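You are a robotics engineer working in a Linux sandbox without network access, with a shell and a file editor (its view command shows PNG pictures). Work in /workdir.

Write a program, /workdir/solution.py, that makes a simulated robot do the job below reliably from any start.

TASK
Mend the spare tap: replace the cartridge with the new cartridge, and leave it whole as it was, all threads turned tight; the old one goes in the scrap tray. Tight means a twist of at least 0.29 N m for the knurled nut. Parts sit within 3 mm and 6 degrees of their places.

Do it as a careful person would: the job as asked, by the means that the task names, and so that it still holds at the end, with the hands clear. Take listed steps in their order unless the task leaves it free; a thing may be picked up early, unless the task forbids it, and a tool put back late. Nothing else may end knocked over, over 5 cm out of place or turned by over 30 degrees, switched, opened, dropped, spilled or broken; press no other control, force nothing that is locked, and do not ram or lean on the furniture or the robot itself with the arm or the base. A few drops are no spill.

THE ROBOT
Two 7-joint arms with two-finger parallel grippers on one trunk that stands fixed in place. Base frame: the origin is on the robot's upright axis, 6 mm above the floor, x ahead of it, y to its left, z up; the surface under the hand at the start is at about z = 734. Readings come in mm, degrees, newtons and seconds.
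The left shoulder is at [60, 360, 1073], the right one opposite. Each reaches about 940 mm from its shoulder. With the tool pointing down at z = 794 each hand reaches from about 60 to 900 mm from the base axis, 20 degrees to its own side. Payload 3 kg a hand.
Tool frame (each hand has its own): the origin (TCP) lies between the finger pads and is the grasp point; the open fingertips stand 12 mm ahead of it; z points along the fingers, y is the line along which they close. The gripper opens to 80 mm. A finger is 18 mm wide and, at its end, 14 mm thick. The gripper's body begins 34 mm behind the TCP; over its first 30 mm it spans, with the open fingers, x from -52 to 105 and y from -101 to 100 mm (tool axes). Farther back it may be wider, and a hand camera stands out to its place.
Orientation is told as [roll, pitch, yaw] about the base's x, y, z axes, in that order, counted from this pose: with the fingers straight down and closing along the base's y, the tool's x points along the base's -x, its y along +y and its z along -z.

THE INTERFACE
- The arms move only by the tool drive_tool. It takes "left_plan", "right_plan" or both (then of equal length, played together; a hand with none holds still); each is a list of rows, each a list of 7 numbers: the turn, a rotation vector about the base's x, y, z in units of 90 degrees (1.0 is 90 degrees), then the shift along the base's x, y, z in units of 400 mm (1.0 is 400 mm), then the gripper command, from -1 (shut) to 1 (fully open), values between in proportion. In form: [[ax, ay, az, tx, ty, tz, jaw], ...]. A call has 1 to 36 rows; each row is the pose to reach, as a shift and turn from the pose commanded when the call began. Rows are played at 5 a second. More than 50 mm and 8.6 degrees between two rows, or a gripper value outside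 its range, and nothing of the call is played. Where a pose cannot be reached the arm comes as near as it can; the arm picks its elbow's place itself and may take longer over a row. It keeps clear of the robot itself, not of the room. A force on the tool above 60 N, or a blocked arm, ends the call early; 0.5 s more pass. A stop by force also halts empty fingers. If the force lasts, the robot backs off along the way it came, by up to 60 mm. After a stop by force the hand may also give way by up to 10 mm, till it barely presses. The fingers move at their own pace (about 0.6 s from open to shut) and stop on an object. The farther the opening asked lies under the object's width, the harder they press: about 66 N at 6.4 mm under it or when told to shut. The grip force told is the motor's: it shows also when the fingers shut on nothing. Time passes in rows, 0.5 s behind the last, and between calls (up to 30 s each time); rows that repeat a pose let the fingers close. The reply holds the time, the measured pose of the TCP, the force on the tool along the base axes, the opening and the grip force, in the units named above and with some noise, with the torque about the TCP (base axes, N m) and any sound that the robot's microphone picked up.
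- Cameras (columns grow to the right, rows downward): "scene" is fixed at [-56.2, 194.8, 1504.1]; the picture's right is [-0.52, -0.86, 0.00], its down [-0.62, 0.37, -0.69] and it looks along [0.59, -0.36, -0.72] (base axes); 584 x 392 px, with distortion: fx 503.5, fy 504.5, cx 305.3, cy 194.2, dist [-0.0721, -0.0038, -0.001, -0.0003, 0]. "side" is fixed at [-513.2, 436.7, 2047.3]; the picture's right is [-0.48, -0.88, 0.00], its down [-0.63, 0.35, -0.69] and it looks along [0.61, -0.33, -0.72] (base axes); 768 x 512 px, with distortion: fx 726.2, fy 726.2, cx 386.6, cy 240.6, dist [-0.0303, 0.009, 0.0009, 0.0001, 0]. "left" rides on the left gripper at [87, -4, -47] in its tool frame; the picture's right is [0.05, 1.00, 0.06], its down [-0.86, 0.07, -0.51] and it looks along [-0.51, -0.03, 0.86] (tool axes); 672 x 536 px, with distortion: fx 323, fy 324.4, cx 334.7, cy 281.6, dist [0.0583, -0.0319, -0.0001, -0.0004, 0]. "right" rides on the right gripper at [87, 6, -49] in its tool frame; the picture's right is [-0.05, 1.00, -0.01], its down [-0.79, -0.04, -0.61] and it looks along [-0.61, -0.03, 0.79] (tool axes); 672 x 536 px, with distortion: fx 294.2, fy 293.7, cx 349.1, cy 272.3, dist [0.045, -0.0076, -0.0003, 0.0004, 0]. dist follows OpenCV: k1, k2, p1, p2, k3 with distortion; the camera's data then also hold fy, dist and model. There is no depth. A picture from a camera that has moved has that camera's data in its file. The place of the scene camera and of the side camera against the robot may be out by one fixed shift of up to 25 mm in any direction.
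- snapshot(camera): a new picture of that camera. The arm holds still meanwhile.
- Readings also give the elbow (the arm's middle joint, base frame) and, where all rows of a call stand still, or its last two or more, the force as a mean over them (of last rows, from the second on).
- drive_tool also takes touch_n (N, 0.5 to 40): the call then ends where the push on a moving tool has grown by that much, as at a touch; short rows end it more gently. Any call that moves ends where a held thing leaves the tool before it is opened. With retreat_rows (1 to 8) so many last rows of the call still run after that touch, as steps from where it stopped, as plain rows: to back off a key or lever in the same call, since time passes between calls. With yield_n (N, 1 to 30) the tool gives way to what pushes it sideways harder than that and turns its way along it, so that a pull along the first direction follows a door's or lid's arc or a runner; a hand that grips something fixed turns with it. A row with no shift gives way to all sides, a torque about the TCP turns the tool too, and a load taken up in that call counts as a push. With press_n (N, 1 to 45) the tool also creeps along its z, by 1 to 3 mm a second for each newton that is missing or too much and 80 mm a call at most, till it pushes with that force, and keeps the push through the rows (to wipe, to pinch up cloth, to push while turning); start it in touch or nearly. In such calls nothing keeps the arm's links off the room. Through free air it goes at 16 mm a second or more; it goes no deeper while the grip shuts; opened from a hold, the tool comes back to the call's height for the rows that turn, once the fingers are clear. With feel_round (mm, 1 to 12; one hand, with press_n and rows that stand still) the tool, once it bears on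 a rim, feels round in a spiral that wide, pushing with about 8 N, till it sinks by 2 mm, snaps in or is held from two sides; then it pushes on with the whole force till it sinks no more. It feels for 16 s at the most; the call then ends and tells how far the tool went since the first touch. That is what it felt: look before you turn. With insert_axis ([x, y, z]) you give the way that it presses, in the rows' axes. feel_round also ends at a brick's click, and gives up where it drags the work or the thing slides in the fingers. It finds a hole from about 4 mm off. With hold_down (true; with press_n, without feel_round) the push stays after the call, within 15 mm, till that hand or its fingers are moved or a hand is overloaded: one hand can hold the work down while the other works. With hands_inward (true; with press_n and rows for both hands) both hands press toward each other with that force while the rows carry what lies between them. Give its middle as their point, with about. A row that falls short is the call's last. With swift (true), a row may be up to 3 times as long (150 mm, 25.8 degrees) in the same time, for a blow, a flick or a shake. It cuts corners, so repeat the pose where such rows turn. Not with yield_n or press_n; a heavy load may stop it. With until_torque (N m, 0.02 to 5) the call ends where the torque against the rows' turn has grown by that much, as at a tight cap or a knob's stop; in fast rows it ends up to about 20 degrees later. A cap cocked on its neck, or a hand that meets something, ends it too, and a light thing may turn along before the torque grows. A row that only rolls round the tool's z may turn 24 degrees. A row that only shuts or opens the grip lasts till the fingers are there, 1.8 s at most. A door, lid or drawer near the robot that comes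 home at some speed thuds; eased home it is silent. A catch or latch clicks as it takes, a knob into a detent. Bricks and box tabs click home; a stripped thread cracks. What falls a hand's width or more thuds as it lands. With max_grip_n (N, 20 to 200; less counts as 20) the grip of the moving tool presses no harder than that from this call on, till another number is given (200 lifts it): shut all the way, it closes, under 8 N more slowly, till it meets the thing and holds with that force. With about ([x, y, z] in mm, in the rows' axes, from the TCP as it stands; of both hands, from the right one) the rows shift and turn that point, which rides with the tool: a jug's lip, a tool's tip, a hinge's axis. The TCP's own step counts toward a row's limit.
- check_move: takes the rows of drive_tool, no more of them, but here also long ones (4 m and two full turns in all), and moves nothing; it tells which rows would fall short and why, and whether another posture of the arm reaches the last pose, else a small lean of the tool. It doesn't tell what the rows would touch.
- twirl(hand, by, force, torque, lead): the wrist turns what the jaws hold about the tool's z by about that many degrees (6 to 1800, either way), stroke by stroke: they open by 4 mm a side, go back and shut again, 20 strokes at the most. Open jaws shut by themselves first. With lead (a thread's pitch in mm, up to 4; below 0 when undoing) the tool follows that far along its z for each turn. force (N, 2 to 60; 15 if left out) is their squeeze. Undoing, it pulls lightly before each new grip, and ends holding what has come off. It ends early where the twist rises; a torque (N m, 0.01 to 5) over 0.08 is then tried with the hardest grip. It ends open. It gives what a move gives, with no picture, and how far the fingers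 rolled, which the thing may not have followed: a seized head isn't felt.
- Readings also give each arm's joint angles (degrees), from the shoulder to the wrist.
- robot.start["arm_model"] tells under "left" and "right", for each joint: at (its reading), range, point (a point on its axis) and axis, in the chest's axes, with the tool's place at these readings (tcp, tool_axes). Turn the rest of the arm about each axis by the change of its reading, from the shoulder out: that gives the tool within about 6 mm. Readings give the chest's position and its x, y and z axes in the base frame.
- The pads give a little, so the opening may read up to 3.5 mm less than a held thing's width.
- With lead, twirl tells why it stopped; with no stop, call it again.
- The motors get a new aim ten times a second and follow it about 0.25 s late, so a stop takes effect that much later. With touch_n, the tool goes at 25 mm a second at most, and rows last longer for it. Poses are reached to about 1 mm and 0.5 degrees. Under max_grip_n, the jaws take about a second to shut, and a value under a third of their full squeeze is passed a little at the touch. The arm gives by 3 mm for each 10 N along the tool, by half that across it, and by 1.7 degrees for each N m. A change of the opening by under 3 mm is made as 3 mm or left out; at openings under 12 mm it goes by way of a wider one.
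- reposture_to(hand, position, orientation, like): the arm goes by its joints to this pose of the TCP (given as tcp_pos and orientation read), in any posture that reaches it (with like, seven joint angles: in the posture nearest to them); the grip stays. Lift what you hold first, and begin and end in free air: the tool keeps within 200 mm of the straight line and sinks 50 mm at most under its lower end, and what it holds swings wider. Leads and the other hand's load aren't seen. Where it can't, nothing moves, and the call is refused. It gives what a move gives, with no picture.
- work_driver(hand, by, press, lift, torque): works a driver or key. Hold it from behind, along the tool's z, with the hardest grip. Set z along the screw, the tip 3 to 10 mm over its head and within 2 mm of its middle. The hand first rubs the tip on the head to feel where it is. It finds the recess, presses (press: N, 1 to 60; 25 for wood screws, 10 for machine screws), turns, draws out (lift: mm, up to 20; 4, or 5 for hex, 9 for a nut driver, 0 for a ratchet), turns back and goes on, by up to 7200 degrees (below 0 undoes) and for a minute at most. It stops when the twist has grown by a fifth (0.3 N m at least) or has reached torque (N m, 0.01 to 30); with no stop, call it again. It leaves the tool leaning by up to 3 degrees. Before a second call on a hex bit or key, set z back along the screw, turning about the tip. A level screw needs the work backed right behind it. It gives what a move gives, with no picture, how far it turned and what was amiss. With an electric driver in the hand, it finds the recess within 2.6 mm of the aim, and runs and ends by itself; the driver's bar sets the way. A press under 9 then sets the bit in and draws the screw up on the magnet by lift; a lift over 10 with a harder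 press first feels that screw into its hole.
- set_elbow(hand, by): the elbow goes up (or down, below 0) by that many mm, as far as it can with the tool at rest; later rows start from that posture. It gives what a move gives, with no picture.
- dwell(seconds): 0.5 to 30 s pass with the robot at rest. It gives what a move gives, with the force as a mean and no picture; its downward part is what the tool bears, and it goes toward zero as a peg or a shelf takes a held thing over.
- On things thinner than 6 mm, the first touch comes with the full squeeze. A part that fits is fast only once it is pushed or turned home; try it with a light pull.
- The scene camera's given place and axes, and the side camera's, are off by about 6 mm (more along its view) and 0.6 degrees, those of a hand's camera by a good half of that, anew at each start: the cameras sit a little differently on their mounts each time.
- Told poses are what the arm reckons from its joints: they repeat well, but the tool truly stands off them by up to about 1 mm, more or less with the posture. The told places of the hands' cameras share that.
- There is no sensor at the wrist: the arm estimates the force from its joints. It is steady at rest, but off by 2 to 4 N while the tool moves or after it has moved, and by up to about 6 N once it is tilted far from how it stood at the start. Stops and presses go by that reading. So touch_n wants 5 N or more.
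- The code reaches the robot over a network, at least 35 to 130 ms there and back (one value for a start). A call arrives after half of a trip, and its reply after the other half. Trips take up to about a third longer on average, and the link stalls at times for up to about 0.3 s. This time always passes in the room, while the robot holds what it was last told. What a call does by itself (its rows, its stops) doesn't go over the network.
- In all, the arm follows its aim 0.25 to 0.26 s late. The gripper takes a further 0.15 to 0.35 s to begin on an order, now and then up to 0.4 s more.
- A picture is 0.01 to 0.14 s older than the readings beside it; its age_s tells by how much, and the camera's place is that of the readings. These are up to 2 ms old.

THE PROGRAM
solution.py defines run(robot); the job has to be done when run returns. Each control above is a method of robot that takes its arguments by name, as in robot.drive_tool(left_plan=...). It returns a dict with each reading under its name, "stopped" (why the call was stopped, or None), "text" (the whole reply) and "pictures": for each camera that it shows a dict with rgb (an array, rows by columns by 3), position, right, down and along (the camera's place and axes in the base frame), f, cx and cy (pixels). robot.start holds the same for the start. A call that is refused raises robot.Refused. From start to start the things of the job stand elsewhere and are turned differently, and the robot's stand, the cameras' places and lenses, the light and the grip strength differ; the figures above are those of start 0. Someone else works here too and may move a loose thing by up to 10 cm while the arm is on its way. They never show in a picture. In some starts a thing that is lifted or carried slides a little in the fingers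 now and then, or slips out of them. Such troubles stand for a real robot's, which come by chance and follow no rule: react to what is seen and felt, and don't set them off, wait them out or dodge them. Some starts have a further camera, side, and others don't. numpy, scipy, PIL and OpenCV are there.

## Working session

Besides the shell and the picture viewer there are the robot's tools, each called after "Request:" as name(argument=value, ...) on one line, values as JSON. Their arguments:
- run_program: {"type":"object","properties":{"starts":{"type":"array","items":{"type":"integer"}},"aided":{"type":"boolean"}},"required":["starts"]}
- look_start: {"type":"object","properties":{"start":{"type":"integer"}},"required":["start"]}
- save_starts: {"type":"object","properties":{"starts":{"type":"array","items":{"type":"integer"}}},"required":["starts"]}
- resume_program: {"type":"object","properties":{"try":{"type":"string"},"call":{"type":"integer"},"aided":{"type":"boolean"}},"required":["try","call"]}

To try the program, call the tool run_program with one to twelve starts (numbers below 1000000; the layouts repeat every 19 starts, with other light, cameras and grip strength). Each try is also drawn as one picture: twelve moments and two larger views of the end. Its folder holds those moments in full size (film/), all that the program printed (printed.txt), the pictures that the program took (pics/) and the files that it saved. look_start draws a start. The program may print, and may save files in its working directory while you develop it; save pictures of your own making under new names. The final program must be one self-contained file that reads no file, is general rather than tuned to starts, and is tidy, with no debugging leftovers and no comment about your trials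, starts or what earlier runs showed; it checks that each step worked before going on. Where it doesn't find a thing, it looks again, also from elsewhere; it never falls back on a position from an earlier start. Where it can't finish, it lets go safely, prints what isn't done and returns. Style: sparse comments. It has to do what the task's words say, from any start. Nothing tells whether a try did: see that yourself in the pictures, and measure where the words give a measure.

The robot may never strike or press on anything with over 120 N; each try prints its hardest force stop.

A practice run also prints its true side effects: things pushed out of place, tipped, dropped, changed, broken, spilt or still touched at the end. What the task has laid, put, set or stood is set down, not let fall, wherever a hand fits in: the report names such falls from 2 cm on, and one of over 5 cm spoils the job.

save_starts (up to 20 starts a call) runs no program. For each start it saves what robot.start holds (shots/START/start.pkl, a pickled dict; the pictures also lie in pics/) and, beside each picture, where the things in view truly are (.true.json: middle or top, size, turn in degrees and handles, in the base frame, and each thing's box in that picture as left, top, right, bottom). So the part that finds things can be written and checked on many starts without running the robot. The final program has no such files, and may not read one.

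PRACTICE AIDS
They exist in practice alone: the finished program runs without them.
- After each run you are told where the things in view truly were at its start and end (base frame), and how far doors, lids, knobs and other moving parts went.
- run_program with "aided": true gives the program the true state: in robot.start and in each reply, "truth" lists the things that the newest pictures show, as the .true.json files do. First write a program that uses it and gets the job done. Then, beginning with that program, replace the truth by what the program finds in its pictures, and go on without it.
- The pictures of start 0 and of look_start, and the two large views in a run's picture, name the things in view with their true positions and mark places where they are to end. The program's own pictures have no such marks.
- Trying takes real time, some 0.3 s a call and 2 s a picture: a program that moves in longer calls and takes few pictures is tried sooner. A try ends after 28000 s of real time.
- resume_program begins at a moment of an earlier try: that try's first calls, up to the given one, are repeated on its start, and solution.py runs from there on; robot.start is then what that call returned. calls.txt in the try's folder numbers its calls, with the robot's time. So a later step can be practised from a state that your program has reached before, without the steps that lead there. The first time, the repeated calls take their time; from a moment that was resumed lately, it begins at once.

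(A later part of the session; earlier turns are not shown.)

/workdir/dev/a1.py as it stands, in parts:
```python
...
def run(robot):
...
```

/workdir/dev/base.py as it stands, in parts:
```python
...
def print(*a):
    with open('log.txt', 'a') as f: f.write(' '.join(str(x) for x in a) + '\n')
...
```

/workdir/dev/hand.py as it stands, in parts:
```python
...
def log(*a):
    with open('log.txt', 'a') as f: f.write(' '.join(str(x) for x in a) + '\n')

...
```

Request:
run_program(starts=[1,2,4,5,6,7,8,9,10,11,12,13], aided=true)

```text
start 1: the program ran to its end; ended at 399 s after 242 calls; force stops 0; side effects: none; picture: runs/012_start1/film.png
truly, at the start (base frame, mm): new cartridge middle [724.0, 85.0, 770.0], turned -28.0 degrees; cover dome middle [601.0, 1.0, 835.0], turned -91.0 degrees; mixer handle middle [568.0, 1.0, 876.0], turned -91.0 degrees; scrap top [630.0, -127.0, 735.0], turned -79.0 degrees; cream gift box right inner wall middle [611.0, 312.0, 733.0], turned to 0.0 degrees (shut 90.0, open 0.0); cream gift box right wall top middle [601.0, 342.0, 733.0], turned to 0.0 degrees (shut 90.0, open 0.0); cream gift box right outer wall middle [590.0, 372.0, 733.0], turned to -0.0 degrees (shut 90.0, open 0.0); cream gift box right front ear middle [508.0, 353.0, 733.0], turned to -0.0 degrees (shut 90.0, open 0.0); cream gift box right back ear middle [668.0, 406.0, 733.0], turned to 0.0 degrees (shut 90.0, open 0.0); palm brush middle [580.0, -333.0, 767.0], turned -131.0 degrees; pink soap bottle middle [691.0, -336.0, 781.0], turned -65.0 degrees; cream gift box middle [552.0, 489.0, 733.0], turned -72.0 degrees; cream gift box front wall middle [471.0, 462.0, 733.0], turned to 0.0 degrees (shut 90.0, open 0.0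); cream gift box right lid wing middle [746.0, 445.0, 733.0], turned to 0.0 degrees (shut 90.0, open 0.0); spare tap leaflet middle [871.0, 9.0, 864.0], turned -95.0 degrees; pink pump head middle [591.0, -437.0, 742.0], turned -85.0 degrees
truly, at the end (base frame, mm): new cartridge middle [599.0, 1.0, 837.0], turned -91.0 degrees; cover dome middle [601.0, 1.0, 835.0], turned -91.0 degrees; mixer handle middle [568.0, 1.0, 876.0], turned -91.0 degrees; cartridge middle [628.0, -127.0, 774.0], turned -91.0 degrees; scrap top [630.0, -127.0, 735.0], turned -79.0 degrees; scrap tray middle [630.0, -127.0, 743.0], turned -79.0 degrees; spare tap leaflet middle [871.0, 9.0, 864.0], turned -95.0 degrees; palm brush middle [580.0, -333.0, 767.0], turned -131.0 degrees; cream gift box right inner wall middle [611.0, 312.0, 733.0], turned to 0.0 degrees (shut 90.0, open 0.0); pink soap bottle middle [691.0, -336.0, 781.0], turned -65.0 degrees
truly, parts that move: cream gift box right inner wall turns from 90 (shut) to 0 (open) degrees: 0 at the start, 0 to 0 on the way, 0 at the end; cream gift box right wall top turns from 90 (shut) to 0 (open) degrees: 0 at the start, 0 to 0 on the way, 0 at the end; cream gift box right outer wall turns from 90 (shut) to 0 (open) degrees: -0 at the start, -0 to -0 on the way, -0 at the end; cream gift box right front ear turns from 90 (shut) to 0 (open) degrees: -0 at the start, -0 to -0 on the way, -0 at the end; cream gift box right back ear turns from 90 (shut) to 0 (open) degrees: 0 at the start, 0 to 0 on the way, 0 at the end; cream gift box front wall turns from 90 (shut) to 0 (open) degrees: 0 at the start, 0 to 0 on the way, 0 at the end; cream gift box right lid wing turns from 90 (shut) to 0 (open) degrees: 0 at the start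, 0 to 0 on the way, 0 at the end; cream gift box back wall turns from 90 (shut) to 0 (open) degrees: -0 at the start, -0 to -0 on the way, -0 at the end

start 2: the program ran to its end; ended at 459 s after 270 calls; force stops 0; side effects: none; picture: runs/012_start2/film.png
truly, at the start (base frame, mm): new cartridge middle [627.0, 93.0, 771.0], turned 101.0 degrees; cover dome middle [506.0, 62.0, 839.0], turned -94.0 degrees; mixer handle middle [472.0, 65.0, 881.0], turned -94.0 degrees; scrap top [536.0, -85.0, 736.0], turned -84.0 degrees; pink soap bottle middle [605.0, -248.0, 781.0], turned -110.0 degrees; palm brush middle [396.0, -270.0, 767.0], turned -101.0 degrees; scrap tray middle [536.0, -85.0, 744.0], turned -84.0 degrees; cream gift box right inner wall middle [560.0, 339.0, 733.0], turned to 0.0 degrees (shut 90.0, open 0.0); green soap bottle middle [664.0, -347.0, 781.0], turned -119.0 degrees; pink pump head middle [505.0, -387.0, 743.0], turned -66.0 degrees; cream gift box right wall top middle [552.0, 370.0, 733.0], turned to 0.0 degrees (shut 90.0, open 0.0); spare tap leaflet middle [798.0, 86.0, 865.0], turned -105.0 degrees; cream gift box right outer wall middle [543.0, 401.0, 733.0], turned to -0.0 degrees (shut 90.0, open 0.0); cream gift box right front ear middle [460.0, 387.0, 733.0], turned to -0.0 degrees (shut 90.0, open 0.0); cream gift box right back ear middle [622.0, 431.0, 733.0], turned to 0.0 degrees (shut 90.0, open 0.0); cream gift box right lid wing middle [703.0, 464.0, 733.0], turned to 0.0 degrees (shut 90.0, open 0.0)
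truly, at the end (base frame, mm): new cartridge middle [505.0, 62.0, 841.0], turned -94.0 degrees; cover dome middle [506.0, 62.0, 839.0], turned -94.0 degrees; mixer handle middle [472.0, 64.0, 881.0], turned -94.0 degrees; cartridge middle [535.0, -85.0, 775.0], turned -94.0 degrees; scrap top [537.0, -86.0, 736.0], turned -84.0 degrees; scrap tray middle [537.0, -86.0, 744.0], turned -84.0 degrees; spare tap leaflet middle [798.0, 86.0, 865.0], turned -105.0 degrees; cream gift box right inner wall middle [560.0, 339.0, 733.0], turned to 0.0 degrees (shut 90.0, open 0.0); pink soap bottle middle [605.0, -248.0, 781.0], turned -110.0 degrees; drip grid middle [417.0, -556.0, 744.0], turned -120.0 degrees; cream gift box right wall top middle [552.0, 370.0, 733.0], turned to -0.0 degrees (shut 90.0, open 0.0); cream gift box right front ear middle [460.0, 386.0, 733.0], turned to 0.0 degrees (shut 90.0, open 0.0); palm brush middle [396.0, -270.0, 767.0], turned -101.0 degrees
truly, parts that move: cream gift box right inner wall turns from 90 (shut) to 0 (open) degrees: 0 at the start, 0 to 0 on the way, 0 at the end; cream gift box right wall top turns from 90 (shut) to 0 (open) degrees: 0 at the start, 0 to 0 on the way, -0 at the end; cream gift box right outer wall turns from 90 (shut) to 0 (open) degrees: -0 at the start, -0 to -0 on the way, 0 at the end; cream gift box right front ear turns from 90 (shut) to 0 (open) degrees: -0 at the start, -0 to -0 on the way, 0 at the end; cream gift box right back ear turns from 90 (shut) to 0 (open) degrees: 0 at the start, 0 to 0 on the way, 0 at the end; cream gift box right lid wing turns from 90 (shut) to 0 (open) degrees: 0 at the start, 0 to 0 on the way, -0 at the end; cream gift box front wall turns from 90 (shut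) to 0 (open) degrees: 0 at the start, 0 to 0 on the way, 0 at the end; cream gift box back wall turns from 90 (shut) to 0 (open) degrees: -0 at the start, -0 to -0 on the way, -0 at the end

start 4: the program ran to its end; ended at 443 s after 253 calls; force stops 0; side effects: none; picture: runs/012_start4/film.png
truly, at the start (base frame, mm): new cartridge middle [545.0, 134.0, 776.0], turned 140.0 degrees; cover dome middle [484.0, 20.0, 839.0], turned -93.0 degrees; mixer handle middle [452.0, 22.0, 879.0], turned -93.0 degrees; scrap top [502.0, -143.0, 743.0], turned -86.0 degrees; cream gift box right inner wall middle [415.0, 421.0, 740.0], turned to 0.0 degrees (shut 90.0, open 0.0); cream gift box right lid wing middle [605.0, 420.0, 740.0], turned to 0.0 degrees (shut 90.0, open 0.0); cream gift box right back ear middle [523.0, 448.0, 740.0], turned to 0.0 degrees (shut 90.0, open 0.0); pink soap bottle middle [624.0, -304.0, 788.0], turned -88.0 degrees; cream gift box right wall top middle [429.0, 450.0, 740.0], turned to 0.0 degrees (shut 90.0, open 0.0); palm brush middle [475.0, -293.0, 776.0], turned -131.0 degrees; scrap tray middle [502.0, -143.0, 751.0], turned -86.0 degrees; cream gift box right outer wall middle [444.0, 479.0, 740.0], turned to -0.0 degrees (shut 90.0, open 0.0); green soap bottle middle [652.0, -405.0, 788.0], turned -88.0 degrees; cream gift box lid middle [650.0, 513.0, 740.0], turned to -0.0 degrees (shut 90.0, open 0.0); cream gift box right front ear middle [372.0, 523.0, 740.0], turned to -0.0 degrees (shut 90.0, open 0.0); spare tap leaflet middle [810.0, 36.0, 871.0], turned -88.0 degrees
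truly, at the end (base frame, mm): new cartridge middle [482.0, 20.0, 841.0], turned -93.0 degrees; cover dome middle [484.0, 20.0, 840.0], turned -93.0 degrees; mixer handle middle [452.0, 21.0, 880.0], turned -93.0 degrees; cartridge middle [500.0, -143.0, 780.0], turned -93.0 degrees; scrap top [502.0, -143.0, 743.0], turned -86.0 degrees; scrap tray middle [502.0, -143.0, 751.0], turned -86.0 degrees; spare tap leaflet middle [810.0, 36.0, 871.0], turned -88.0 degrees; palm brush middle [475.0, -293.0, 776.0], turned -131.0 degrees; drip grid middle [417.0, -519.0, 749.0], turned -88.0 degrees; pink soap bottle middle [624.0, -304.0, 788.0], turned -88.0 degrees
truly, parts that move: cream gift box right inner wall turns from 90 (shut) to 0 (open) degrees: 0 at the start, 0 to 0 on the way, 0 at the end; cream gift box right lid wing turns from 90 (shut) to 0 (open) degrees: 0 at the start, 0 to 0 on the way, 0 at the end; cream gift box right back ear turns from 90 (shut) to 0 (open) degrees: 0 at the start, 0 to 0 on the way, 0 at the end; cream gift box right wall top turns from 90 (shut) to 0 (open) degrees: 0 at the start, 0 to 0 on the way, 0 at the end; cream gift box right outer wall turns from 90 (shut) to 0 (open) degrees: -0 at the start, -0 to -0 on the way, -0 at the end; cream gift box lid turns from 90 (shut) to 0 (open) degrees: -0 at the start, -0 to -0 on the way, -0 at the end; cream gift box right front ear turns from 90 (shut) to 0 (open) degrees: -0 at the start, -0 to -0 on the way, -0 at the end; cream gift box back wall turns from 90 (shut) to 0 (open) degrees: -0 at the start, -0 to -0 on the way, -0 at the end

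start 5: the program ran to its end; ended at 412 s after 250 calls; force stops 0; side effects: none; picture: runs/012_start5/film.png
truly, at the start (base frame, mm): new cartridge middle [503.0, 185.0, 772.0], turned -9.0 degrees; cover dome middle [419.0, 48.0, 836.0], turned -85.0 degrees; mixer handle middle [387.0, 46.0, 877.0], turned -85.0 degrees; scrap top [475.0, -96.0, 738.0], turned -99.0 degrees; scrap tray middle [475.0, -96.0, 746.0], turned -99.0 degrees; pink soap bottle middle [580.0, -252.0, 783.0], turned -90.0 degrees; palm brush middle [409.0, -285.0, 766.0], turned -68.0 degrees; spare tap leaflet middle [679.0, 128.0, 866.0], turned -82.0 degrees; pink pump head middle [481.0, -321.0, 744.0], turned -57.0 degrees; green soap bottle middle [635.0, -364.0, 783.0], turned -92.0 degrees; cream gift box right lid wing middle [474.0, 480.0, 735.0], turned to 0.0 degrees (shut 90.0, open 0.0); cream gift box right back ear middle [389.0, 462.0, 735.0], turned to 0.0 degrees (shut 90.0, open 0.0); cream gift box right inner wall middle [310.0, 385.0, 735.0], turned to 0.0 degrees (shut 90.0, open 0.0); cream gift box right wall top middle [308.0, 417.0, 735.0], turned to 0.0 degrees (shut 90.0, open 0.0)
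truly, at the end (base frame, mm): new cartridge middle [418.0, 48.0, 838.0], turned -85.0 degrees; cover dome middle [419.0, 48.0, 836.0], turned -85.0 degrees; mixer handle middle [387.0, 45.0, 877.0], turned -85.0 degrees; cartridge middle [474.0, -96.0, 776.0], turned -85.0 degrees; scrap top [475.0, -96.0, 738.0], turned -99.0 degrees; scrap tray middle [475.0, -96.0, 746.0], turned -99.0 degrees; spare tap leaflet middle [679.0, 128.0, 866.0], turned -82.0 degrees; pink soap bottle middle [580.0, -252.0, 783.0], turned -90.0 degrees; drip grid middle [421.0, -478.0, 745.0], turned -87.0 degrees; palm brush middle [409.0, -285.0, 766.0], turned -68.0 degrees
truly, parts that move: cream gift box right lid wing turns from 90 (shut) to 0 (open) degrees: 0 at the start, 0 to 0 on the way, 0 at the end; cream gift box right back ear turns from 90 (shut) to 0 (open) degrees: 0 at the start, 0 to 0 on the way, 0 at the end; cream gift box right inner wall turns from 90 (shut) to 0 (open) degrees: 0 at the start, 0 to 0 on the way, 0 at the end; cream gift box right wall top turns from 90 (shut) to 0 (open) degrees: 0 at the start, 0 to 0 on the way, 0 at the end; cream gift box right outer wall turns from 90 (shut) to 0 (open) degrees: -0 at the start, -0 to -0 on the way, -0 at the end; cream gift box right front ear turns from 90 (shut) to 0 (open) degrees: -0 at the start, -0 to -0 on the way, -0 at the end; cream gift box lid turns from 90 (shut) to 0 (open) degrees: -0 at the start, -0 to -0 on the way, -0 at the end; cream gift box tuck flap turns from 90 (shut) to 0 (open) degrees: -0 at the start, -0 to -0 on the way, -0 at the end

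start 6: the program ran to its end; ended at 449 s after 281 calls; force stops 0; side effects: none; picture: runs/012_start6/film.png
truly, at the start (base frame, mm): new cartridge middle [348.0, 27.0, 783.0], turned -114.0 degrees; cover dome middle [457.0, -40.0, 852.0], turned -86.0 degrees; mixer handle middle [422.0, -43.0, 896.0], turned -86.0 degrees; scrap top [492.0, -177.0, 746.0], turned -82.0 degrees; spare tap leaflet middle [658.0, 15.0, 875.0], turned -82.0 degrees; palm brush middle [485.0, -363.0, 779.0], turned -44.0 degrees; scrap tray middle [492.0, -177.0, 755.0], turned -82.0 degrees; pink soap bottle middle [645.0, -335.0, 791.0], turned -94.0 degrees
truly, at the end (base frame, mm): new cartridge middle [455.0, -41.0, 854.0], turned -86.0 degrees; knurled nut middle [457.0, -40.0, 849.0], turned -121.0 degrees; cover dome middle [442.0, 181.0, 768.0], turned -90.0 degrees; mixer handle middle [342.0, -189.0, 760.0], turned -86.0 degrees; cartridge middle [491.0, -178.0, 787.0], turned -86.0 degrees; scrap top [492.0, -177.0, 746.0], turned -82.0 degrees; spare tap leaflet middle [658.0, 15.0, 875.0], turned -82.0 degrees; cream gift box right inner wall middle [416.0, 287.0, 744.0], turned to 0.0 degrees (shut 90.0, open 0.0); cream gift box right wall top middle [405.0, 317.0, 744.0], turned to 0.0 degrees (shut 90.0, open 0.0); cream gift box right outer wall middle [393.0, 347.0, 744.0], turned to -0.0 degrees (shut 90.0, open 0.0); cream gift box right front ear middle [312.0, 325.0, 744.0], turned to -0.0 degrees (shut 90.0, open 0.0); cream gift box right back ear middle [470.0, 383.0, 744.0], turned to 0.0 degrees (shut 90.0, open 0.0); scrap tray middle [492.0, -177.0, 755.0], turned -82.0 degrees; cream gift box right lid wing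 middle [547.0, 424.0, 744.0], turned to 0.0 degrees (shut 90.0, open 0.0); drip grid middle [439.0, -657.0, 753.0], turned -61.0 degrees; pink pump head middle [494.0, -463.0, 753.0], turned -136.0 degrees
truly, parts that move: cream gift box right inner wall turns from 90 (shut) to 0 (open) degrees: 0 at the start, 0 to 0 on the way, 0 at the end; cream gift box right front ear turns from 90 (shut) to 0 (open) degrees: -0 at the start, -0 to -0 on the way, -0 at the end; cream gift box right wall top turns from 90 (shut) to 0 (open) degrees: 0 at the start, 0 to 0 on the way, 0 at the end; cream gift box right outer wall turns from 90 (shut) to 0 (open) degrees: -0 at the start, -0 to -0 on the way, -0 at the end; cream gift box right back ear turns from 90 (shut) to 0 (open) degrees: 0 at the start, 0 to 0 on the way, 0 at the end; cream gift box front wall turns from 90 (shut) to 0 (open) degrees: 0 at the start, 0 to 0 on the way, 0 at the end; cream gift box back wall turns from 90 (shut) to 0 (open) degrees: -0 at the start, -0 to -0 on the way, -0 at the end; cream gift box right lid wing turns from 90 (shut) to 0 (open) degrees: 0 at the start, 0 to 0 on the way, 0 at the end
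LOST cover dome 377.3 [442.0, 181.0, 768.0] 0
LOST cover dome 391.2 [442.0, 181.0, 768.0] 0
LOST cover dome 405.2 [442.0, 181.0, 768.0] 0
LOST cover dome 419.7 [442.0, 181.0, 768.0] 0
LOST cover dome 434.0 [442.0, 181.0, 768.0] 0
LOST cover dome 448.9 [442.0, 181.0, 768.0] 0
lost

start 7: the program ran to its end; ended at 479 s after 295 calls; force stops 1, the hardest at 84 N; side effects: none; picture: runs/012_start7/film.png
truly, at the start (base frame, mm): new cartridge middle [577.0, 125.0, 782.0], turned -85.0 degrees; cover dome middle [443.0, 110.0, 847.0], turned -85.0 degrees; mixer handle middle [410.0, 107.0, 889.0], turned -85.0 degrees; scrap top [471.0, -24.0, 748.0], turned -92.0 degrees; scrap tray middle [471.0, -24.0, 756.0], turned -92.0 degrees; palm brush middle [426.0, -234.0, 778.0], turned -42.0 degrees; spare tap leaflet middle [718.0, 229.0, 876.0], turned -80.0 degrees; pink pump head middle [517.0, -242.0, 754.0], turned -69.0 degrees; pink soap bottle middle [630.0, -187.0, 793.0], turned -107.0 degrees; cream gift box right inner wall middle [442.0, 407.0, 745.0], turned to 0.0 degrees (shut 90.0, open 0.0); cream gift box right wall top middle [436.0, 438.0, 745.0], turned to 0.0 degrees (shut 90.0, open 0.0); green soap bottle middle [587.0, -291.0, 793.0], turned -85.0 degrees; cream gift box right outer wall middle [431.0, 470.0, 745.0], turned to -0.0 degrees (shut 90.0, open 0.0); cream gift box right back ear middle [512.0, 492.0, 745.0], turned to 0.0 degrees (shut 90.0, open 0.0); cream gift box right lid wing middle [595.0, 518.0, 745.0], turned to 0.0 degrees (shut 90.0, open 0.0); cream gift box right front ear middle [346.0, 463.0, 745.0], turned to -0.0 degrees (shut 90.0, open 0.0)
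truly, at the end (base frame, mm): new cartridge middle [441.0, 110.0, 850.0], turned -85.0 degrees; thrust ring middle [444.0, 110.0, 854.0], turned -85.0 degrees; knurled nut middle [443.0, 110.0, 844.0], turned 38.0 degrees; cover dome middle [180.0, -51.0, 70.0], turned 22.0 degrees; mixer handle middle [398.0, 245.0, 760.0], turned -85.0 degrees; cartridge middle [465.0, -26.0, 786.0], turned -82.0 degrees; scrap top [460.0, -15.0, 748.0], turned -91.0 degrees; scrap tray middle [460.0, -15.0, 756.0], turned -91.0 degrees; spare tap leaflet middle [718.0, 229.0, 876.0], turned -80.0 degrees; cream gift box right inner wall middle [441.0, 407.0, 745.0], turned to -0.1 degrees (shut 90.0, open 0.0); cream gift box right wall top middle [436.0, 438.0, 745.0], turned to -0.0 degrees (shut 90.0, open 0.0); palm brush middle [426.0, -234.0, 778.0], turned -42.0 degrees; drip grid middle [464.0, -526.0, 754.0], turned -97.0 degrees; cream gift box right front ear middle [346.0, 463.0, 745.0], turned to -0.0 degrees (shut 90.0, open 0.0); pink soap bottle middle [630.0, -187.0, 793.0], turned -107.0 degrees; cream gift box right outer wall middle [430.0, 470.0, 745.0], turned to 0.1 degrees (shut 90.0, open 0.0)
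truly, parts that move: cream gift box right inner wall turns from 90 (shut) to 0 (open) degrees: 0 at the start, -0.1 to 0 on the way, -0.1 at the end; cream gift box right wall top turns from 90 (shut) to 0 (open) degrees: 0 at the start, 0 to 0 on the way, -0 at the end; cream gift box right outer wall turns from 90 (shut) to 0 (open) degrees: -0 at the start, -0 to 0.1 on the way, 0.1 at the end; cream gift box right back ear turns from 90 (shut) to 0 (open) degrees: 0 at the start, 0 to 0 on the way, 0 at the end; cream gift box right lid wing turns from 90 (shut) to 0 (open) degrees: 0 at the start, 0 to 0 on the way, 0 at the end; cream gift box right front ear turns from 90 (shut) to 0 (open) degrees: -0 at the start, -0 to -0 on the way, -0 at the end; cream gift box front wall turns from 90 (shut) to 0 (open) degrees: 0 at the start, 0 to 0 on the way, 0 at the end; cream gift box back wall turns from 90 (shut) to 0 (open) degrees: -0 at the start, -0 to -0 on the way, -0 at the end
LOST mixer handle 416.5 [398.0, 245.0, 760.0] 0
LOST mixer handle 429.5 [398.0, 245.0, 760.0] 0
LOST mixer handle 441.1 [398.0, 245.0, 760.0] 0
LOST mixer handle 453.9 [398.0, 245.0, 760.0] 0
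LOST mixer handle 466.4 [398.0, 245.0, 760.0] 0
LOST mixer handle 478.8 [398.0, 245.0, 760.0] 0
lost

start 8: the program ran to its end; ended at 46 s after 35 calls; force stops 0; side effects: none; picture: runs/012_start8/film.png
truly, at the start (base frame, mm): new cartridge middle [533.0, 194.0, 787.0], turned -62.0 degrees; cover dome middle [579.0, 63.0, 857.0], turned -93.0 degrees; mixer handle middle [543.0, 64.0, 901.0], turned -93.0 degrees; scrap top [600.0, -63.0, 750.0], turned -104.0 degrees; pink soap bottle middle [733.0, -253.0, 795.0], turned -136.0 degrees; green soap bottle middle [664.0, -343.0, 795.0], turned -112.0 degrees; pink pump head middle [604.0, -296.0, 757.0], turned -53.0 degrees; palm brush middle [490.0, -293.0, 782.0], turned -87.0 degrees; scrap tray middle [600.0, -63.0, 758.0], turned -104.0 degrees; spare tap leaflet middle [806.0, 47.0, 879.0], turned -88.0 degrees; cream gift box right front ear middle [595.0, 372.0, 747.0], turned to -0.0 degrees (shut 90.0, open 0.0); cream gift box front wall middle [510.0, 450.0, 747.0], turned to 0.0 degrees (shut 90.0, open 0.0)
truly, at the end (base frame, mm): new cartridge middle [533.0, 194.0, 787.0], turned -62.0 degrees; knurled nut middle [579.0, 63.0, 854.0], turned -93.0 degrees; cover dome middle [579.0, 63.0, 857.0], turned -93.0 degrees; mixer handle middle [610.0, -176.0, 760.0], turned -102.0 degrees; cartridge middle [577.0, 63.0, 860.0], turned -93.0 degrees; scrap top [603.0, -63.0, 750.0], turned -103.0 degrees; scrap tray middle [603.0, -63.0, 758.0], turned -103.0 degrees; palm brush middle [490.0, -293.0, 782.0], turned -87.0 degrees; spare tap leaflet middle [806.0, 47.0, 879.0], turned -88.0 degrees; pink pump head middle [604.0, -296.0, 757.0], turned -53.0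 degrees; pink soap bottle middle [733.0, -253.0, 795.0], turned -136.0 degrees; green soap bottle middle [664.0, -343.0, 795.0], turned -112.0 degrees; drip grid middle [514.0, -480.0, 758.0], turned -89.0 degrees
truly, parts that move: cream gift box right front ear turns from 90 (shut) to 0 (open) degrees: -0 at the start, -0 to -0 on the way, -0 at the end; cream gift box front wall turns from 90 (shut) to 0 (open) degrees: 0 at the start, 0 to 0 on the way, 0 at the end; cream gift box right inner wall turns from 90 (shut) to 0 (open) degrees: 0 at the start, 0 to 0 on the way, 0 at the end; cream gift box right wall top turns from 90 (shut) to 0 (open) degrees: 0 at the start, 0 to 0 on the way, 0 at the end; cream gift box right outer wall turns from 90 (shut) to 0 (open) degrees: -0 at the start, -0 to -0 on the way, -0 at the end
LOST mixer handle 46.1 [610.0, -176.0, 760.0] 176
lost

start 9: the program ran to its end; ended at 490 s after 304 calls; force stops 3, the hardest at 74 N; side effects: the hand isn't clear of mx nut; picture: runs/012_start9/film.png
truly, at the start (base frame, mm): new cartridge middle [617.0, 56.0, 778.0], turned -154.0 degrees; cover dome middle [551.0, 84.0, 847.0], turned -89.0 degrees; mixer handle middle [516.0, 83.0, 891.0], turned -89.0 degrees; scrap top [564.0, -76.0, 741.0], turned -86.0 degrees; pink soap bottle middle [748.0, -229.0, 786.0], turned -111.0 degrees; scrap tray middle [564.0, -76.0, 749.0], turned -86.0 degrees; green soap bottle middle [673.0, -324.0, 786.0], turned -97.0 degrees; palm brush middle [488.0, -234.0, 770.0], turned -68.0 degrees; cream gift box right front ear middle [517.0, 412.0, 738.0], turned to -0.0 degrees (shut 90.0, open 0.0); pink pump head middle [592.0, -268.0, 748.0], turned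 -98.0 degrees; cream gift box right inner wall middle [625.0, 435.0, 738.0], turned to 0.0 degrees (shut 90.0, open 0.0); cream gift box right wall top middle [600.0, 454.0, 738.0], turned to 0.0 degrees (shut 90.0, open 0.0); cream gift box right outer wall middle [574.0, 474.0, 738.0], turned to -0.0 degrees (shut 90.0, open 0.0)
truly, at the end (base frame, mm): new cartridge middle [549.0, 84.0, 849.0], turned -89.0 degrees; knurled nut middle [551.0, 84.0, 844.0], turned -44.0 degrees; cover dome middle [544.0, 83.0, 879.0], turned -43.0 degrees; mixer handle middle [513.0, 223.0, 755.0], turned -89.0 degrees; cartridge middle [562.0, -76.0, 781.0], turned -89.0 degrees; scrap top [564.0, -76.0, 741.0], turned -86.0 degrees; scrap tray middle [564.0, -76.0, 749.0], turned -86.0 degrees; spare tap leaflet middle [825.0, 157.0, 870.0], turned -75.0 degrees; cream gift box right front ear middle [517.0, 412.0, 738.0], turned to -0.0 degrees (shut 90.0, open 0.0); cream gift box right inner wall middle [625.0, 435.0, 738.0], turned to 0.0 degrees (shut 90.0, open 0.0); palm brush middle [488.0, -234.0, 770.0], turned -68.0 degrees; cream gift box front wall middle [425.0, 482.0, 738.0], turned to 0.0 degrees (shut 90.0, open 0.0); pink pump head middle [592.0, -268.0, 748.0], turned -98.0 degrees; pink soap bottle middle [748.0, -229.0, 786.0], turned -111.0 degrees; cream gift box middle [477.0, 549.0, 738.0], turned -38.0 degrees; drip grid middle [512.0, -521.0, 749.0], turned -71.0 degrees
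truly, parts that move: cream gift box right front ear turns from 90 (shut) to 0 (open) degrees: -0 at the start, -0 to -0 on the way, -0 at the end; cream gift box right inner wall turns from 90 (shut) to 0 (open) degrees: 0 at the start, 0 to 0 on the way, 0 at the end; cream gift box right wall top turns from 90 (shut) to 0 (open) degrees: 0 at the start, 0 to 0 on the way, 0 at the end; cream gift box right outer wall turns from 90 (shut) to 0 (open) degrees: -0 at the start, -0 to -0 on the way, -0 at the end; cream gift box front wall turns from 90 (shut) to 0 (open) degrees: 0 at the start, 0 to 0 on the way, 0 at the end; cream gift box right back ear turns from 90 (shut) to 0 (open) degrees: 0 at the start, 0 to 0 on the way, 0 at the end; cream gift box left front ear turns from 90 (shut) to 0 (open) degrees: -0 at the start, -0 to -0 on the way, -0 at the end; cream gift box back wall turns from 90 (shut) to 0 (open) degrees: -0 at the start, -0 to -0 on the way, -0 at the end
LOST mixer handle 434.9 [513.0, 223.0, 755.0] 0
LOST mixer handle 445.5 [513.0, 223.0, 755.0] 0
LOST mixer handle 459.4 [513.0, 223.0, 755.0] 0
LOST mixer handle 471.1 [513.0, 223.0, 755.0] 0
LOST mixer handle 480.1 [513.0, 223.0, 755.0] 0
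LOST mixer handle 489.4 [513.0, 223.0, 755.0] 0
lost

start 10: the program ran to its end; ended at 444 s after 254 calls; force stops 0; side effects: none; picture: runs/012_start10/film.png
truly, at the start (base frame, mm): new cartridge middle [618.0, 300.0, 769.0], turned -148.0 degrees; cover dome middle [546.0, 83.0, 833.0], turned -91.0 degrees; mixer handle middle [514.0, 84.0, 873.0], turned -91.0 degrees; scrap top [562.0, -46.0, 736.0], turned -91.0 degrees; pink soap bottle middle [659.0, -227.0, 781.0], turned -76.0 degrees; green soap bottle middle [655.0, -316.0, 781.0], turned -91.0 degrees; palm brush middle [477.0, -266.0, 767.0], turned -121.0 degrees; scrap tray middle [562.0, -46.0, 743.0], turned -91.0 degrees; pink pump head middle [559.0, -368.0, 742.0], turned -48.0 degrees; cream gift box right lid wing middle [595.0, 450.0, 733.0], turned to 0.0 degrees (shut 90.0, open 0.0); cream gift box right back ear middle [510.0, 468.0, 733.0], turned to 0.0 degrees (shut 90.0, open 0.0); cream gift box right inner wall middle [406.0, 429.0, 733.0], turned to 0.0 degrees (shut 90.0, open 0.0); cream gift box right wall top middle [417.0, 459.0, 733.0], turned to 0.0 degrees (shut 90.0, open 0.0); cream gift box right outer wall middle [428.0, 490.0, 733.0], turned to -0.0 degrees (shut 90.0, open 0.0); spare tap leaflet middle [853.0, 109.0, 864.0], turned -95.0 degrees; cream gift box lid middle [629.0, 547.0, 733.0], turned to -0.0 degrees (shut 90.0, open 0.0)
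truly, at the end (base frame, mm): new cartridge middle [545.0, 83.0, 835.0], turned -91.0 degrees; cover dome middle [547.0, 83.0, 834.0], turned -91.0 degrees; mixer handle middle [514.0, 83.0, 874.0], turned -91.0 degrees; cartridge middle [561.0, -46.0, 773.0], turned -91.0 degrees; scrap top [562.0, -46.0, 736.0], turned -91.0 degrees; scrap tray middle [562.0, -46.0, 743.0], turned -91.0 degrees; spare tap leaflet middle [853.0, 109.0, 864.0], turned -95.0 degrees; pink soap bottle middle [659.0, -227.0, 781.0], turned -76.0 degrees; drip grid middle [482.0, -507.0, 742.0], turned -72.0 degrees; palm brush middle [477.0, -266.0, 767.0], turned -121.0 degrees
truly, parts that move: cream gift box right lid wing turns from 90 (shut) to 0 (open) degrees: 0 at the start, 0 to 0 on the way, 0 at the end; cream gift box right back ear turns from 90 (shut) to 0 (open) degrees: 0 at the start, 0 to 0 on the way, 0 at the end; cream gift box right inner wall turns from 90 (shut) to 0 (open) degrees: 0 at the start, 0 to 0 on the way, 0 at the end; cream gift box right wall top turns from 90 (shut) to 0 (open) degrees: 0 at the start, 0 to 0 on the way, 0 at the end; cream gift box right outer wall turns from 90 (shut) to 0 (open) degrees: -0 at the start, -0 to -0 on the way, -0 at the end; cream gift box lid turns from 90 (shut) to 0 (open) degrees: -0 at the start, -0 to -0 on the way, -0 at the end; cream gift box tuck flap turns from 90 (shut) to 0 (open) degrees: -0 at the start, -0 to -0 on the way, -0 at the end; cream gift box back wall turns from 90 (shut) to 0 (open) degrees: -0 at the start, -0 to -0 on the way, -0 at the end

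start 11: the program ran to its end; ended at 439 s after 251 calls; force stops 0; side effects: none; picture: runs/012_start11/film.png
truly, at the start (base frame, mm): new cartridge middle [436.0, 76.0, 768.0], turned -134.0 degrees; cover dome middle [499.0, -34.0, 831.0], turned -86.0 degrees; mixer handle middle [467.0, -37.0, 871.0], turned -86.0 degrees; scrap top [605.0, 136.0, 735.0], turned -166.0 degrees; pink soap bottle middle [644.0, -373.0, 780.0], turned -116.0 degrees; green soap bottle middle [728.0, -398.0, 780.0], turned -30.0 degrees; palm brush middle [497.0, -382.0, 768.0], turned -64.0 degrees; pink pump head middle [581.0, -430.0, 742.0], turned -85.0 degrees; cream gift box right lid wing middle [493.0, 306.0, 732.0], turned to 0.0 degrees (shut 90.0, open 0.0); cream gift box lid middle [568.0, 377.0, 732.0], turned to -0.0 degrees (shut 90.0, open 0.0); cream gift box tuck flap middle [622.0, 318.0, 732.0], turned to -0.0 degrees (shut 90.0, open 0.0); cream gift box right back ear middle [426.0, 362.0, 732.0], turned to 0.0 degrees (shut 90.0, open 0.0); cream gift box back wall middle [511.0, 438.0, 732.0], turned to -0.0 degrees (shut 90.0, open 0.0); scrap tray middle [605.0, 136.0, 743.0], turned -166.0 degrees; cream gift box left lid wing middle [644.0, 446.0, 732.0], turned to 0.0 degrees (shut 90.0, open 0.0); cream gift box right outer wall middle [363.0, 418.0, 732.0], turned to -0.0 degrees (shut 90.0, open 0.0)
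truly, at the end (base frame, mm): new cartridge middle [498.0, -34.0, 834.0], turned -86.0 degrees; cover dome middle [499.0, -34.0, 831.0], turned -86.0 degrees; mixer handle middle [468.0, -37.0, 873.0], turned -86.0 degrees; cartridge middle [604.0, 135.0, 772.0], turned -86.0 degrees; scrap top [605.0, 136.0, 735.0], turned -166.0 degrees; scrap tray middle [605.0, 136.0, 743.0], turned -166.0 degrees; spare tap leaflet middle [816.0, -2.0, 864.0], turned -82.0 degrees; palm brush middle [497.0, -382.0, 768.0], turned -64.0 degrees; pink soap bottle middle [644.0, -373.0, 780.0], turned -116.0 degrees; cream gift box right lid wing middle [493.0, 306.0, 732.0], turned to 0.0 degrees (shut 90.0, open 0.0)
truly, parts that move: cream gift box right lid wing turns from 90 (shut) to 0 (open) degrees: 0 at the start, 0 to 0 on the way, 0 at the end; cream gift box lid turns from 90 (shut) to 0 (open) degrees: -0 at the start, -0 to -0 on the way, -0 at the end; cream gift box tuck flap turns from 90 (shut) to 0 (open) degrees: -0 at the start, -0 to -0 on the way, -0 at the end; cream gift box right back ear turns from 90 (shut) to 0 (open) degrees: 0 at the start, 0 to 0 on the way, 0 at the end; cream gift box back wall turns from 90 (shut) to 0 (open) degrees: -0 at the start, -0 to -0 on the way, -0 at the end; cream gift box left lid wing turns from 90 (shut) to 0 (open) degrees: 0 at the start, 0 to 0 on the way, 0 at the end; cream gift box right outer wall turns from 90 (shut) to 0 (open) degrees: -0 at the start, -0 to -0 on the way, -0 at the end; cream gift box right wall top turns from 90 (shut) to 0 (open) degrees: 0 at the start, 0 to 0 on the way, 0 at the end

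start 12: the program ran to its end; ended at 411 s after 241 calls; force stops 0; side effects: none; picture: runs/012_start12/film.png
truly, at the start (base frame, mm): new cartridge middle [557.0, -199.0, 771.0], turned 114.0 degrees; cover dome middle [468.0, -54.0, 832.0], turned -94.0 degrees; mixer handle middle [437.0, -52.0, 871.0], turned -94.0 degrees; scrap top [368.0, 64.0, 738.0], turned -145.0 degrees; cream gift box right inner wall middle [591.0, 291.0, 736.0], turned to 0.0 degrees (shut 90.0, open 0.0); cream gift box right wall top middle [570.0, 315.0, 736.0], turned to 0.0 degrees (shut 90.0, open 0.0); cream gift box right front ear middle [480.0, 291.0, 736.0], turned to -0.0 degrees (shut 90.0, open 0.0); cream gift box right outer wall middle [549.0, 340.0, 736.0], turned to -0.0 degrees (shut 90.0, open 0.0); spare tap leaflet middle [747.0, -56.0, 867.0], turned -94.0 degrees; pink soap bottle middle [536.0, -374.0, 783.0], turned -115.0 degrees; cream gift box right back ear middle [608.0, 400.0, 736.0], turned to 0.0 degrees (shut 90.0, open 0.0); scrap tray middle [368.0, 64.0, 747.0], turned -145.0 degrees; palm brush middle [361.0, -357.0, 769.0], turned -77.0 degrees; green soap bottle middle [607.0, -450.0, 783.0], turned -83.0 degrees; cream gift box front wall middle [405.0, 377.0, 736.0], turned to 0.0 degrees (shut 90.0, open 0.0); cream gift box middle [469.0, 433.0, 736.0], turned -49.0 degrees
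truly, at the end (base frame, mm): new cartridge middle [467.0, -54.0, 834.0], turned -94.0 degrees; cover dome middle [468.0, -54.0, 832.0], turned -94.0 degrees; mixer handle middle [437.0, -52.0, 871.0], turned -94.0 degrees; cartridge middle [366.0, 63.0, 775.0], turned -94.0 degrees; scrap top [368.0, 64.0, 738.0], turned -145.0 degrees; scrap tray middle [368.0, 64.0, 747.0], turned -145.0 degrees; spare tap leaflet middle [747.0, -56.0, 867.0], turned -94.0 degrees; pink soap bottle middle [536.0, -374.0, 783.0], turned -115.0 degrees; palm brush middle [361.0, -357.0, 769.0], turned -77.0 degrees; drip grid middle [363.0, -635.0, 746.0], turned -78.0 degrees; pink pump head middle [465.0, -494.0, 745.0], turned -119.0 degrees; cream gift box right front ear middle [480.0, 291.0, 736.0], turned to -0.0 degrees (shut 90.0, open 0.0)
truly, parts that move: cream gift box right inner wall turns from 90 (shut) to 0 (open) degrees: 0 at the start, 0 to 0 on the way, 0 at the end; cream gift box right wall top turns from 90 (shut) to 0 (open) degrees: 0 at the start, 0 to 0 on the way, 0 at the end; cream gift box right front ear turns from 90 (shut) to 0 (open) degrees: -0 at the start, -0 to -0 on the way, -0 at the end; cream gift box right outer wall turns from 90 (shut) to 0 (open) degrees: -0 at the start, -0 to -0 on the way, -0 at the end; cream gift box right back ear turns from 90 (shut) to 0 (open) degrees: 0 at the start, 0 to 0 on the way, 0 at the end; cream gift box front wall turns from 90 (shut) to 0 (open) degrees: 0 at the start, 0 to 0 on the way, 0 at the end; cream gift box left front ear turns from 90 (shut) to 0 (open) degrees: -0 at the start, -0 to -0 on the way, -0 at the end; cream gift box back wall turns from 90 (shut) to 0 (open) degrees: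 -0 at the start, -0 to -0 on the way, -0 at the end

start 13: the program ran to its end; ended at 445 s after 277 calls; force stops 1, the hardest at 60 N; side effects: none; picture: runs/012_start13/film.png
truly, at the start (base frame, mm): new cartridge middle [478.0, 142.0, 770.0], turned 151.0 degrees; cover dome middle [461.0, 54.0, 831.0], turned -85.0 degrees; mixer handle middle [430.0, 51.0, 870.0], turned -85.0 degrees; scrap top [484.0, -85.0, 738.0], turned -97.0 degrees; spare tap leaflet middle [679.0, 142.0, 867.0], turned -83.0 degrees; scrap tray middle [484.0, -85.0, 746.0], turned -97.0 degrees; palm brush middle [465.0, -287.0, 767.0], turned -64.0 degrees; pink soap bottle middle [691.0, -238.0, 783.0], turned -70.0 degrees; pink pump head middle [523.0, -314.0, 745.0], turned -53.0 degrees; green soap bottle middle [667.0, -340.0, 783.0], turned -44.0 degrees; cream gift box right lid wing middle [556.0, 509.0, 735.0], turned to 0.0 degrees (shut 90.0, open 0.0); cream gift box right back ear middle [470.0, 496.0, 735.0], turned to 0.0 degrees (shut 90.0, open 0.0)
truly, at the end (base frame, mm): new cartridge middle [460.0, 53.0, 833.0], turned -85.0 degrees; knurled nut middle [461.0, 54.0, 828.0], turned 155.0 degrees; cover dome middle [461.0, 54.0, 832.0], turned -91.0 degrees; mixer handle middle [396.0, 122.0, 750.0], turned -71.0 degrees; cartridge middle [482.0, -85.0, 774.0], turned -85.0 degrees; scrap top [484.0, -85.0, 738.0], turned -97.0 degrees; spare tap leaflet middle [679.0, 142.0, 867.0], turned -83.0 degrees; scrap tray middle [484.0, -85.0, 746.0], turned -97.0 degrees; cream gift box right inner wall middle [388.0, 422.0, 735.0], turned to 0.0 degrees (shut 90.0, open 0.0); cream gift box right wall top middle [387.0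, 454.0, 735.0], turned to 0.0 degrees (shut 90.0, open 0.0); drip grid middle [498.0, -479.0, 746.0], turned -83.0 degrees
truly, parts that move: cream gift box right lid wing turns from 90 (shut) to 0 (open) degrees: 0 at the start, 0 to 0 on the way, 0 at the end; cream gift box right back ear turns from 90 (shut) to 0 (open) degrees: 0 at the start, 0 to 0 on the way, 0 at the end; cream gift box right inner wall turns from 90 (shut) to 0 (open) degrees: 0 at the start, 0 to 0 on the way, 0 at the end; cream gift box right wall top turns from 90 (shut) to 0 (open) degrees: 0 at the start, 0 to 0 on the way, 0 at the end; cream gift box right outer wall turns from 90 (shut) to 0 (open) degrees: -0 at the start, -0 to -0 on the way, -0 at the end; cream gift box right front ear turns from 90 (shut) to 0 (open) degrees: -0 at the start, -0 to -0 on the way, -0 at the end; cream gift box lid turns from 90 (shut) to 0 (open) degrees: -0 at the start, -0 to -0 on the way, -0 at the end; cream gift box tuck flap turns from 90 (shut) to 0 (open) degrees: -0 at the start, -0 to -0 on the way, -0 at the end
LOST mixer handle 402.3 [359.0, 185.0, 750.0] 0
LOST mixer handle 419.7 [344.0, 187.0, 750.0] 0
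```

```bash
cd /workdir; cat > dev/events.py <<'EOF'
#!/usr/bin/env python3
"""events.py run... : slides in hand, things that move untouched, stops (aided logs)"""
import sys, re, numpy as np
pat = re.compile(r"(mixer handle|cover dome|knurled nut|thrust ring|new cartridge|cartridge|scrap tray|spare tap leaflet):\[([^]]*)\] y(-?\d+) t(\d+)")
for R in sys.argv[1:]:
    print('==', R); st = {}; rel = {}; p = None; g = 0
    for line in open(R + '/log.txt'):
        m = re.match(r"(\d+) (\w) (\S*) t=([\d.]+) p=\[([^]]*)\].* o=\[([^]]*)\].* w=([-\d.]+) g=(\d+)", line)
        if m:
            p = np.array(eval(m[5])); yaw = eval(m[6])[2]; g0, g = g, int(m[8]); tag = m[3]
            if 'left the tool' in line or 'thud' in line or 'reach' in line or ('stopped' in line and 'as much as' not in line and 'torque grew' not in line):
                print('  ', m[1], tag, m[4], p, line[m.end():].strip()[:70])
        for n, c, y, t in pat.findall(line):
            c = np.array(eval(c), float); y = int(y); t = int(t); o = st.get(n); st[n] = (c, y, t)
            if p is None or o is None: continue
            a = np.radians(yaw); d = c - p; d = np.array([d[0]*np.cos(a)+d[1]*np.sin(a), -d[0]*np.sin(a)+d[1]*np.cos(a), d[2]])
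            if g > 10 and g0 > 10 and np.linalg.norm(d) < 45:
                r = rel.get(n); rel[n] = (d, (y - yaw + 180) % 360 - 180, t)
                if r is not None and (np.abs(r[0] - d).max() > 1.6 or abs(r[2] - t) > 1) and np.linalg.norm(c - o[0]) > 2:
                    print('  ', line.split()[0], tag, 'SLIDE', n, np.round(d - r[0], 1), 'dyaw', round(rel[n][1] - r[1]), 'tilt', r[2], '->', t)
            else:
                rel.pop(n, None)
                if np.linalg.norm(c - o[0]) > 3.5 or abs(t - o[2]) > 3: print('  ', line.split()[0], tag, 'MOVED', n, o[0], '->', c, 'yaw', o[1], y, 'tilt', o[2], t, 'tcp', p)
        if g < 10: rel = {}
EOF
chmod +x dev/events.py; dev/events.py runs/012_start{1,2,4,5,6,7,8,9,10,11,12,13} | cut -c1-170 | awk '/^==/{n=0} n++<14'
```

```text
== runs/012_start1
== runs/012_start2
   104  MOVED knurled nut [524. 301. 754.] -> [522. 301. 752.] yaw 109 110 tilt 1 5 tcp [522.5 301.3 767.3]
   186  MOVED knurled nut [522. 301. 752.] -> [522. 301. 753.] yaw 110 108 tilt 5 0 tcp [521.7 300.9 767.1]
   189 carry SLIDE knurled nut [ 0.3 -0.9 -5.5] dyaw 0 tilt 0 -> 0
== runs/012_start4
== runs/012_start5
   182 carry SLIDE knurled nut [-0.7 -0.3 -5.8] dyaw -2 tilt 0 -> 0
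== runs/012_start6
   88 undo SLIDE knurled nut [ 0.8 -1.7  0.4] dyaw 0 tilt 0 -> 0
   112  MOVED cover dome [443. 169. 768.] -> [442. 180. 768.] yaw -86 -90 tilt 0 0 tcp [457.2  99.6 758. ]
   181 carry SLIDE knurled nut [ 0.1 -1.8  0.2] dyaw 0 tilt 0 -> 0
   208  363.1 [455.2 -40.7 910.7] left hand out of reach, approached as far as the arm can: row 19 (row 
   211  365.3 [454.1 -38.7 943.3] left hand out of reach, approached as far as the arm can: row 1 (row 1
   213  366.4 [450.5  -7.2 926.6] left hand out of reach, approached as far as the arm can: row 2 (row 2
   215  367.2 [447.3  20.2 927.1] left hand out of reach, approached as far as the arm can: row 1 (row 1
   223  379.2 [446.7  20.6 942.9] left hand out of reach, approached as far as the arm can: row 1 (row 1
   225  380.1 [443.8  36.1 931.4] left hand out of reach, approached as far as the arm can: row 1 (row 1
   227  381.0 [442.6  48.  931.5] left hand out of reach, approached as far as the arm can: row 1 (row 1
   235  393.2 [442.1  48.1 943.2] left hand out of reach, approached as far as the arm can: row 1 (row 1
   237  394.0 [440.7  56.1 935.7] left hand out of reach, approached as far as the arm can: row 1 (row 1
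   239  394.9 [439.4  66.4 935.9] left hand out of reach, approached as far as the arm can: row 1 (row 1
== runs/012_start7
   206  376.5 [442.9 110.8 902.9] left hand out of reach, approached as far as the arm can: row 16 (row 
   209  381.2 [392.7  25.2 934.5] left hand out of reach, approached as far as the arm can: row 9 (row 9
   218 carry 391.2 [394.2  30.6 941.4] left hand out of reach, approached as far as the arm can: row 3 (row 3
   220 insert 397.7 [392.2  28.8 859.7] left hand out of reach, approached as far as the arm can: row 29 (row 
   221  399.8 [392.2  28.8 859.7] heard: thud cover dome:[174, -63, 85] y15 t22
   221  MOVED cover dome [393.  30. 846.] -> [174. -63.  85.] yaw -84 15 tilt 1 22 tcp [392.2  28.8 859.7]
   222  MOVED cover dome [174. -63.  85.] -> [180. -51.  70.] yaw 15 22 tilt 22 0 tcp [391.8  28.6 907.3]
   225  403.7 [391.4  33.9 934.6] left hand out of reach, approached as far as the arm can: row 1 (row 1
   227  404.7 [391.4  42.8 929.2] left hand out of reach, approached as far as the arm can: row 1 (row 1
   229  405.6 [391.6  53.5 929.1] left hand out of reach, approached as far as the arm can: row 1 (row 1
   231  MOVED cartridge [469. -24. 786.] -> [465. -25. 786.] yaw -85 -82 tilt 0 0 tcp [388.4  52.3 782.2]
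   237  420.0 [391.6  54.6 935.1] left hand out of reach, approached as far as the arm can: row 1 (row 1
   239  421.0 [391.8  61.9 930.2] left hand out of reach, approached as far as the arm can: row 1 (row 1
== runs/012_start8
   32 carry 43.0 [498.8 -48.  931.3] heard: thud stopped in row 5 (left hand): the held thing left the tool
   32 carry MOVED mixer handle [544.  66. 929.] -> [ 582. -114.  790.] yaw -93 105 tilt 0 42 tcp [498.8 -48.  931.3]
   33  MOVED mixer handle [ 582. -114.  790.] -> [ 610. -176.  760.] yaw 105 -102 tilt 42 176 tcp [ 499.   -48.1 1023.4]
== runs/012_start9
   177  MOVED thrust ring [552.  84. 864.] -> [551.  84. 853.] yaw -89 -89 tilt 0 0 tcp [551.  84. 872.]
   215  398.2 [550.9  84.3 905.8] left hand out of reach, approached as far as the arm can: row 17 (row 
   218  400.5 [548.   81.4 938. ] left hand out of reach, approached as far as the arm can: row 1 (row 1
   231  MOVED cover dome [550.  84. 848.] -> [542.  85. 896.] yaw -87 -88 tilt 2 1 tcp [550.1  83.7 911.2]
   233  MOVED cover dome [542.  85. 896.] -> [543.  86. 923.] yaw -88 -88 tilt 1 1 tcp [551.   84.  938.2]
   234  427.4 [550.1  84.5 938.2] left hand out of reach, approached as far as the arm can: row 1 (row 1
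   236  428.3 [548.6  97.  924.7] left hand out of reach, approached as far as the arm can: row 1 (row 1
   236  MOVED cover dome [546.  85. 923.] -> [544.  98. 909.] yaw -88 -88 tilt 1 1 tcp [548.6  97.  924.7]
   238  429.2 [546.2 106.8 924.6] left hand out of reach, approached as far as the arm can: row 1 (row 1
   238  MOVED cover dome [544.  98. 909.] -> [544. 107. 912.] yaw -88 -87 tilt 1 7 tcp [546.2 106.8 924.6]
   239  431.4 [544.2 106.7 896.3] stops so far: 1, the hardest at 74 N stopped in row 7 (left hand): the
   239  MOVED cover dome [544. 107. 912.] -> [544. 106. 895.] yaw -87 -90 tilt 7 24 tcp [544.2 106.7 896.3]
   242  434.9 [544.6 106.4 895.1] left hand out of reach, approached as far as the arm can: row 1 (row 1
== runs/012_start10
== runs/012_start11
   102  MOVED knurled nut [403. 209. 756.] -> [402. 210. 748.] yaw -149 -149 tilt 0 0 tcp [402.1 209.3 766.9]
== runs/012_start12
   108 carry SLIDE thrust ring [ 0.6 -0.1 -3.4] dyaw 0 tilt 2 -> 2
   163 lift MOVED thrust ring [497. 183. 738.] -> [497. 184. 885.] yaw -94 -94 tilt 0 0 tcp [497.2 184.9 897.2]
   164 carry MOVED thrust ring [497. 184. 885.] -> [468. -55. 886.] yaw -94 -94 tilt 0 0 tcp [467.9 -53.8 897.9]
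== runs/012_start13
   167  263.1 [381.3 288.5 746.9] stops so far: 1, the hardest at 60 N stopped in row 6 (left hand): the
   213  368.6 [460.1  53.2 883.6] left hand out of reach, approached as far as the arm can: row 8 (row 8
   216  370.6 [455.2  47.1 915.7] left hand out of reach, approached as far as the arm can: row 1 (row 1
   227 insert 386.7 [458.8  52.8 879.2] left hand out of reach, approached as far as the arm can: row 15 (row 
   228  MOVED cover dome [459.  53. 867.] -> [461.  54. 832.] yaw -85 -91 tilt 1 0 tcp [458.7  52.8 879.2]
   232  391.5 [454.9  56.7 914.7] left hand out of reach, approached as far as the arm can: row 1 (row 1
   237  396.1 [387.4 188.3 780.8] left hand out of reach, approached as far as the arm can: row 3 (row 3
   244  405.7 [388.2 186.3 914.3] left hand out of reach, approached as far as the arm can: row 6 (row 6
   249  MOVED mixer handle [359. 185. 750.] -> [361. 183. 744.] yaw -85 -85 tilt 0 21 tcp [389.5 186.7 765.9]
   252  413.2 [389.4 187.7 826.8] stops so far: 1, the hardest at 60 N stopped in row 3 (left hand): the
   252  MOVED mixer handle [361. 180. 744.] -> [344. 187. 750.] yaw -82 -69 tilt 22 0 tcp [389.4 187.7 826.8]
   259  422.6 [379.7 192.1 915.2] left hand out of reach, approached as far as the arm can: row 6 (row 6
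   271 carry 437.5 [419.7 129.9 901.8] left hand out of reach, approached as far as the arm can: row 7 (row 7
```

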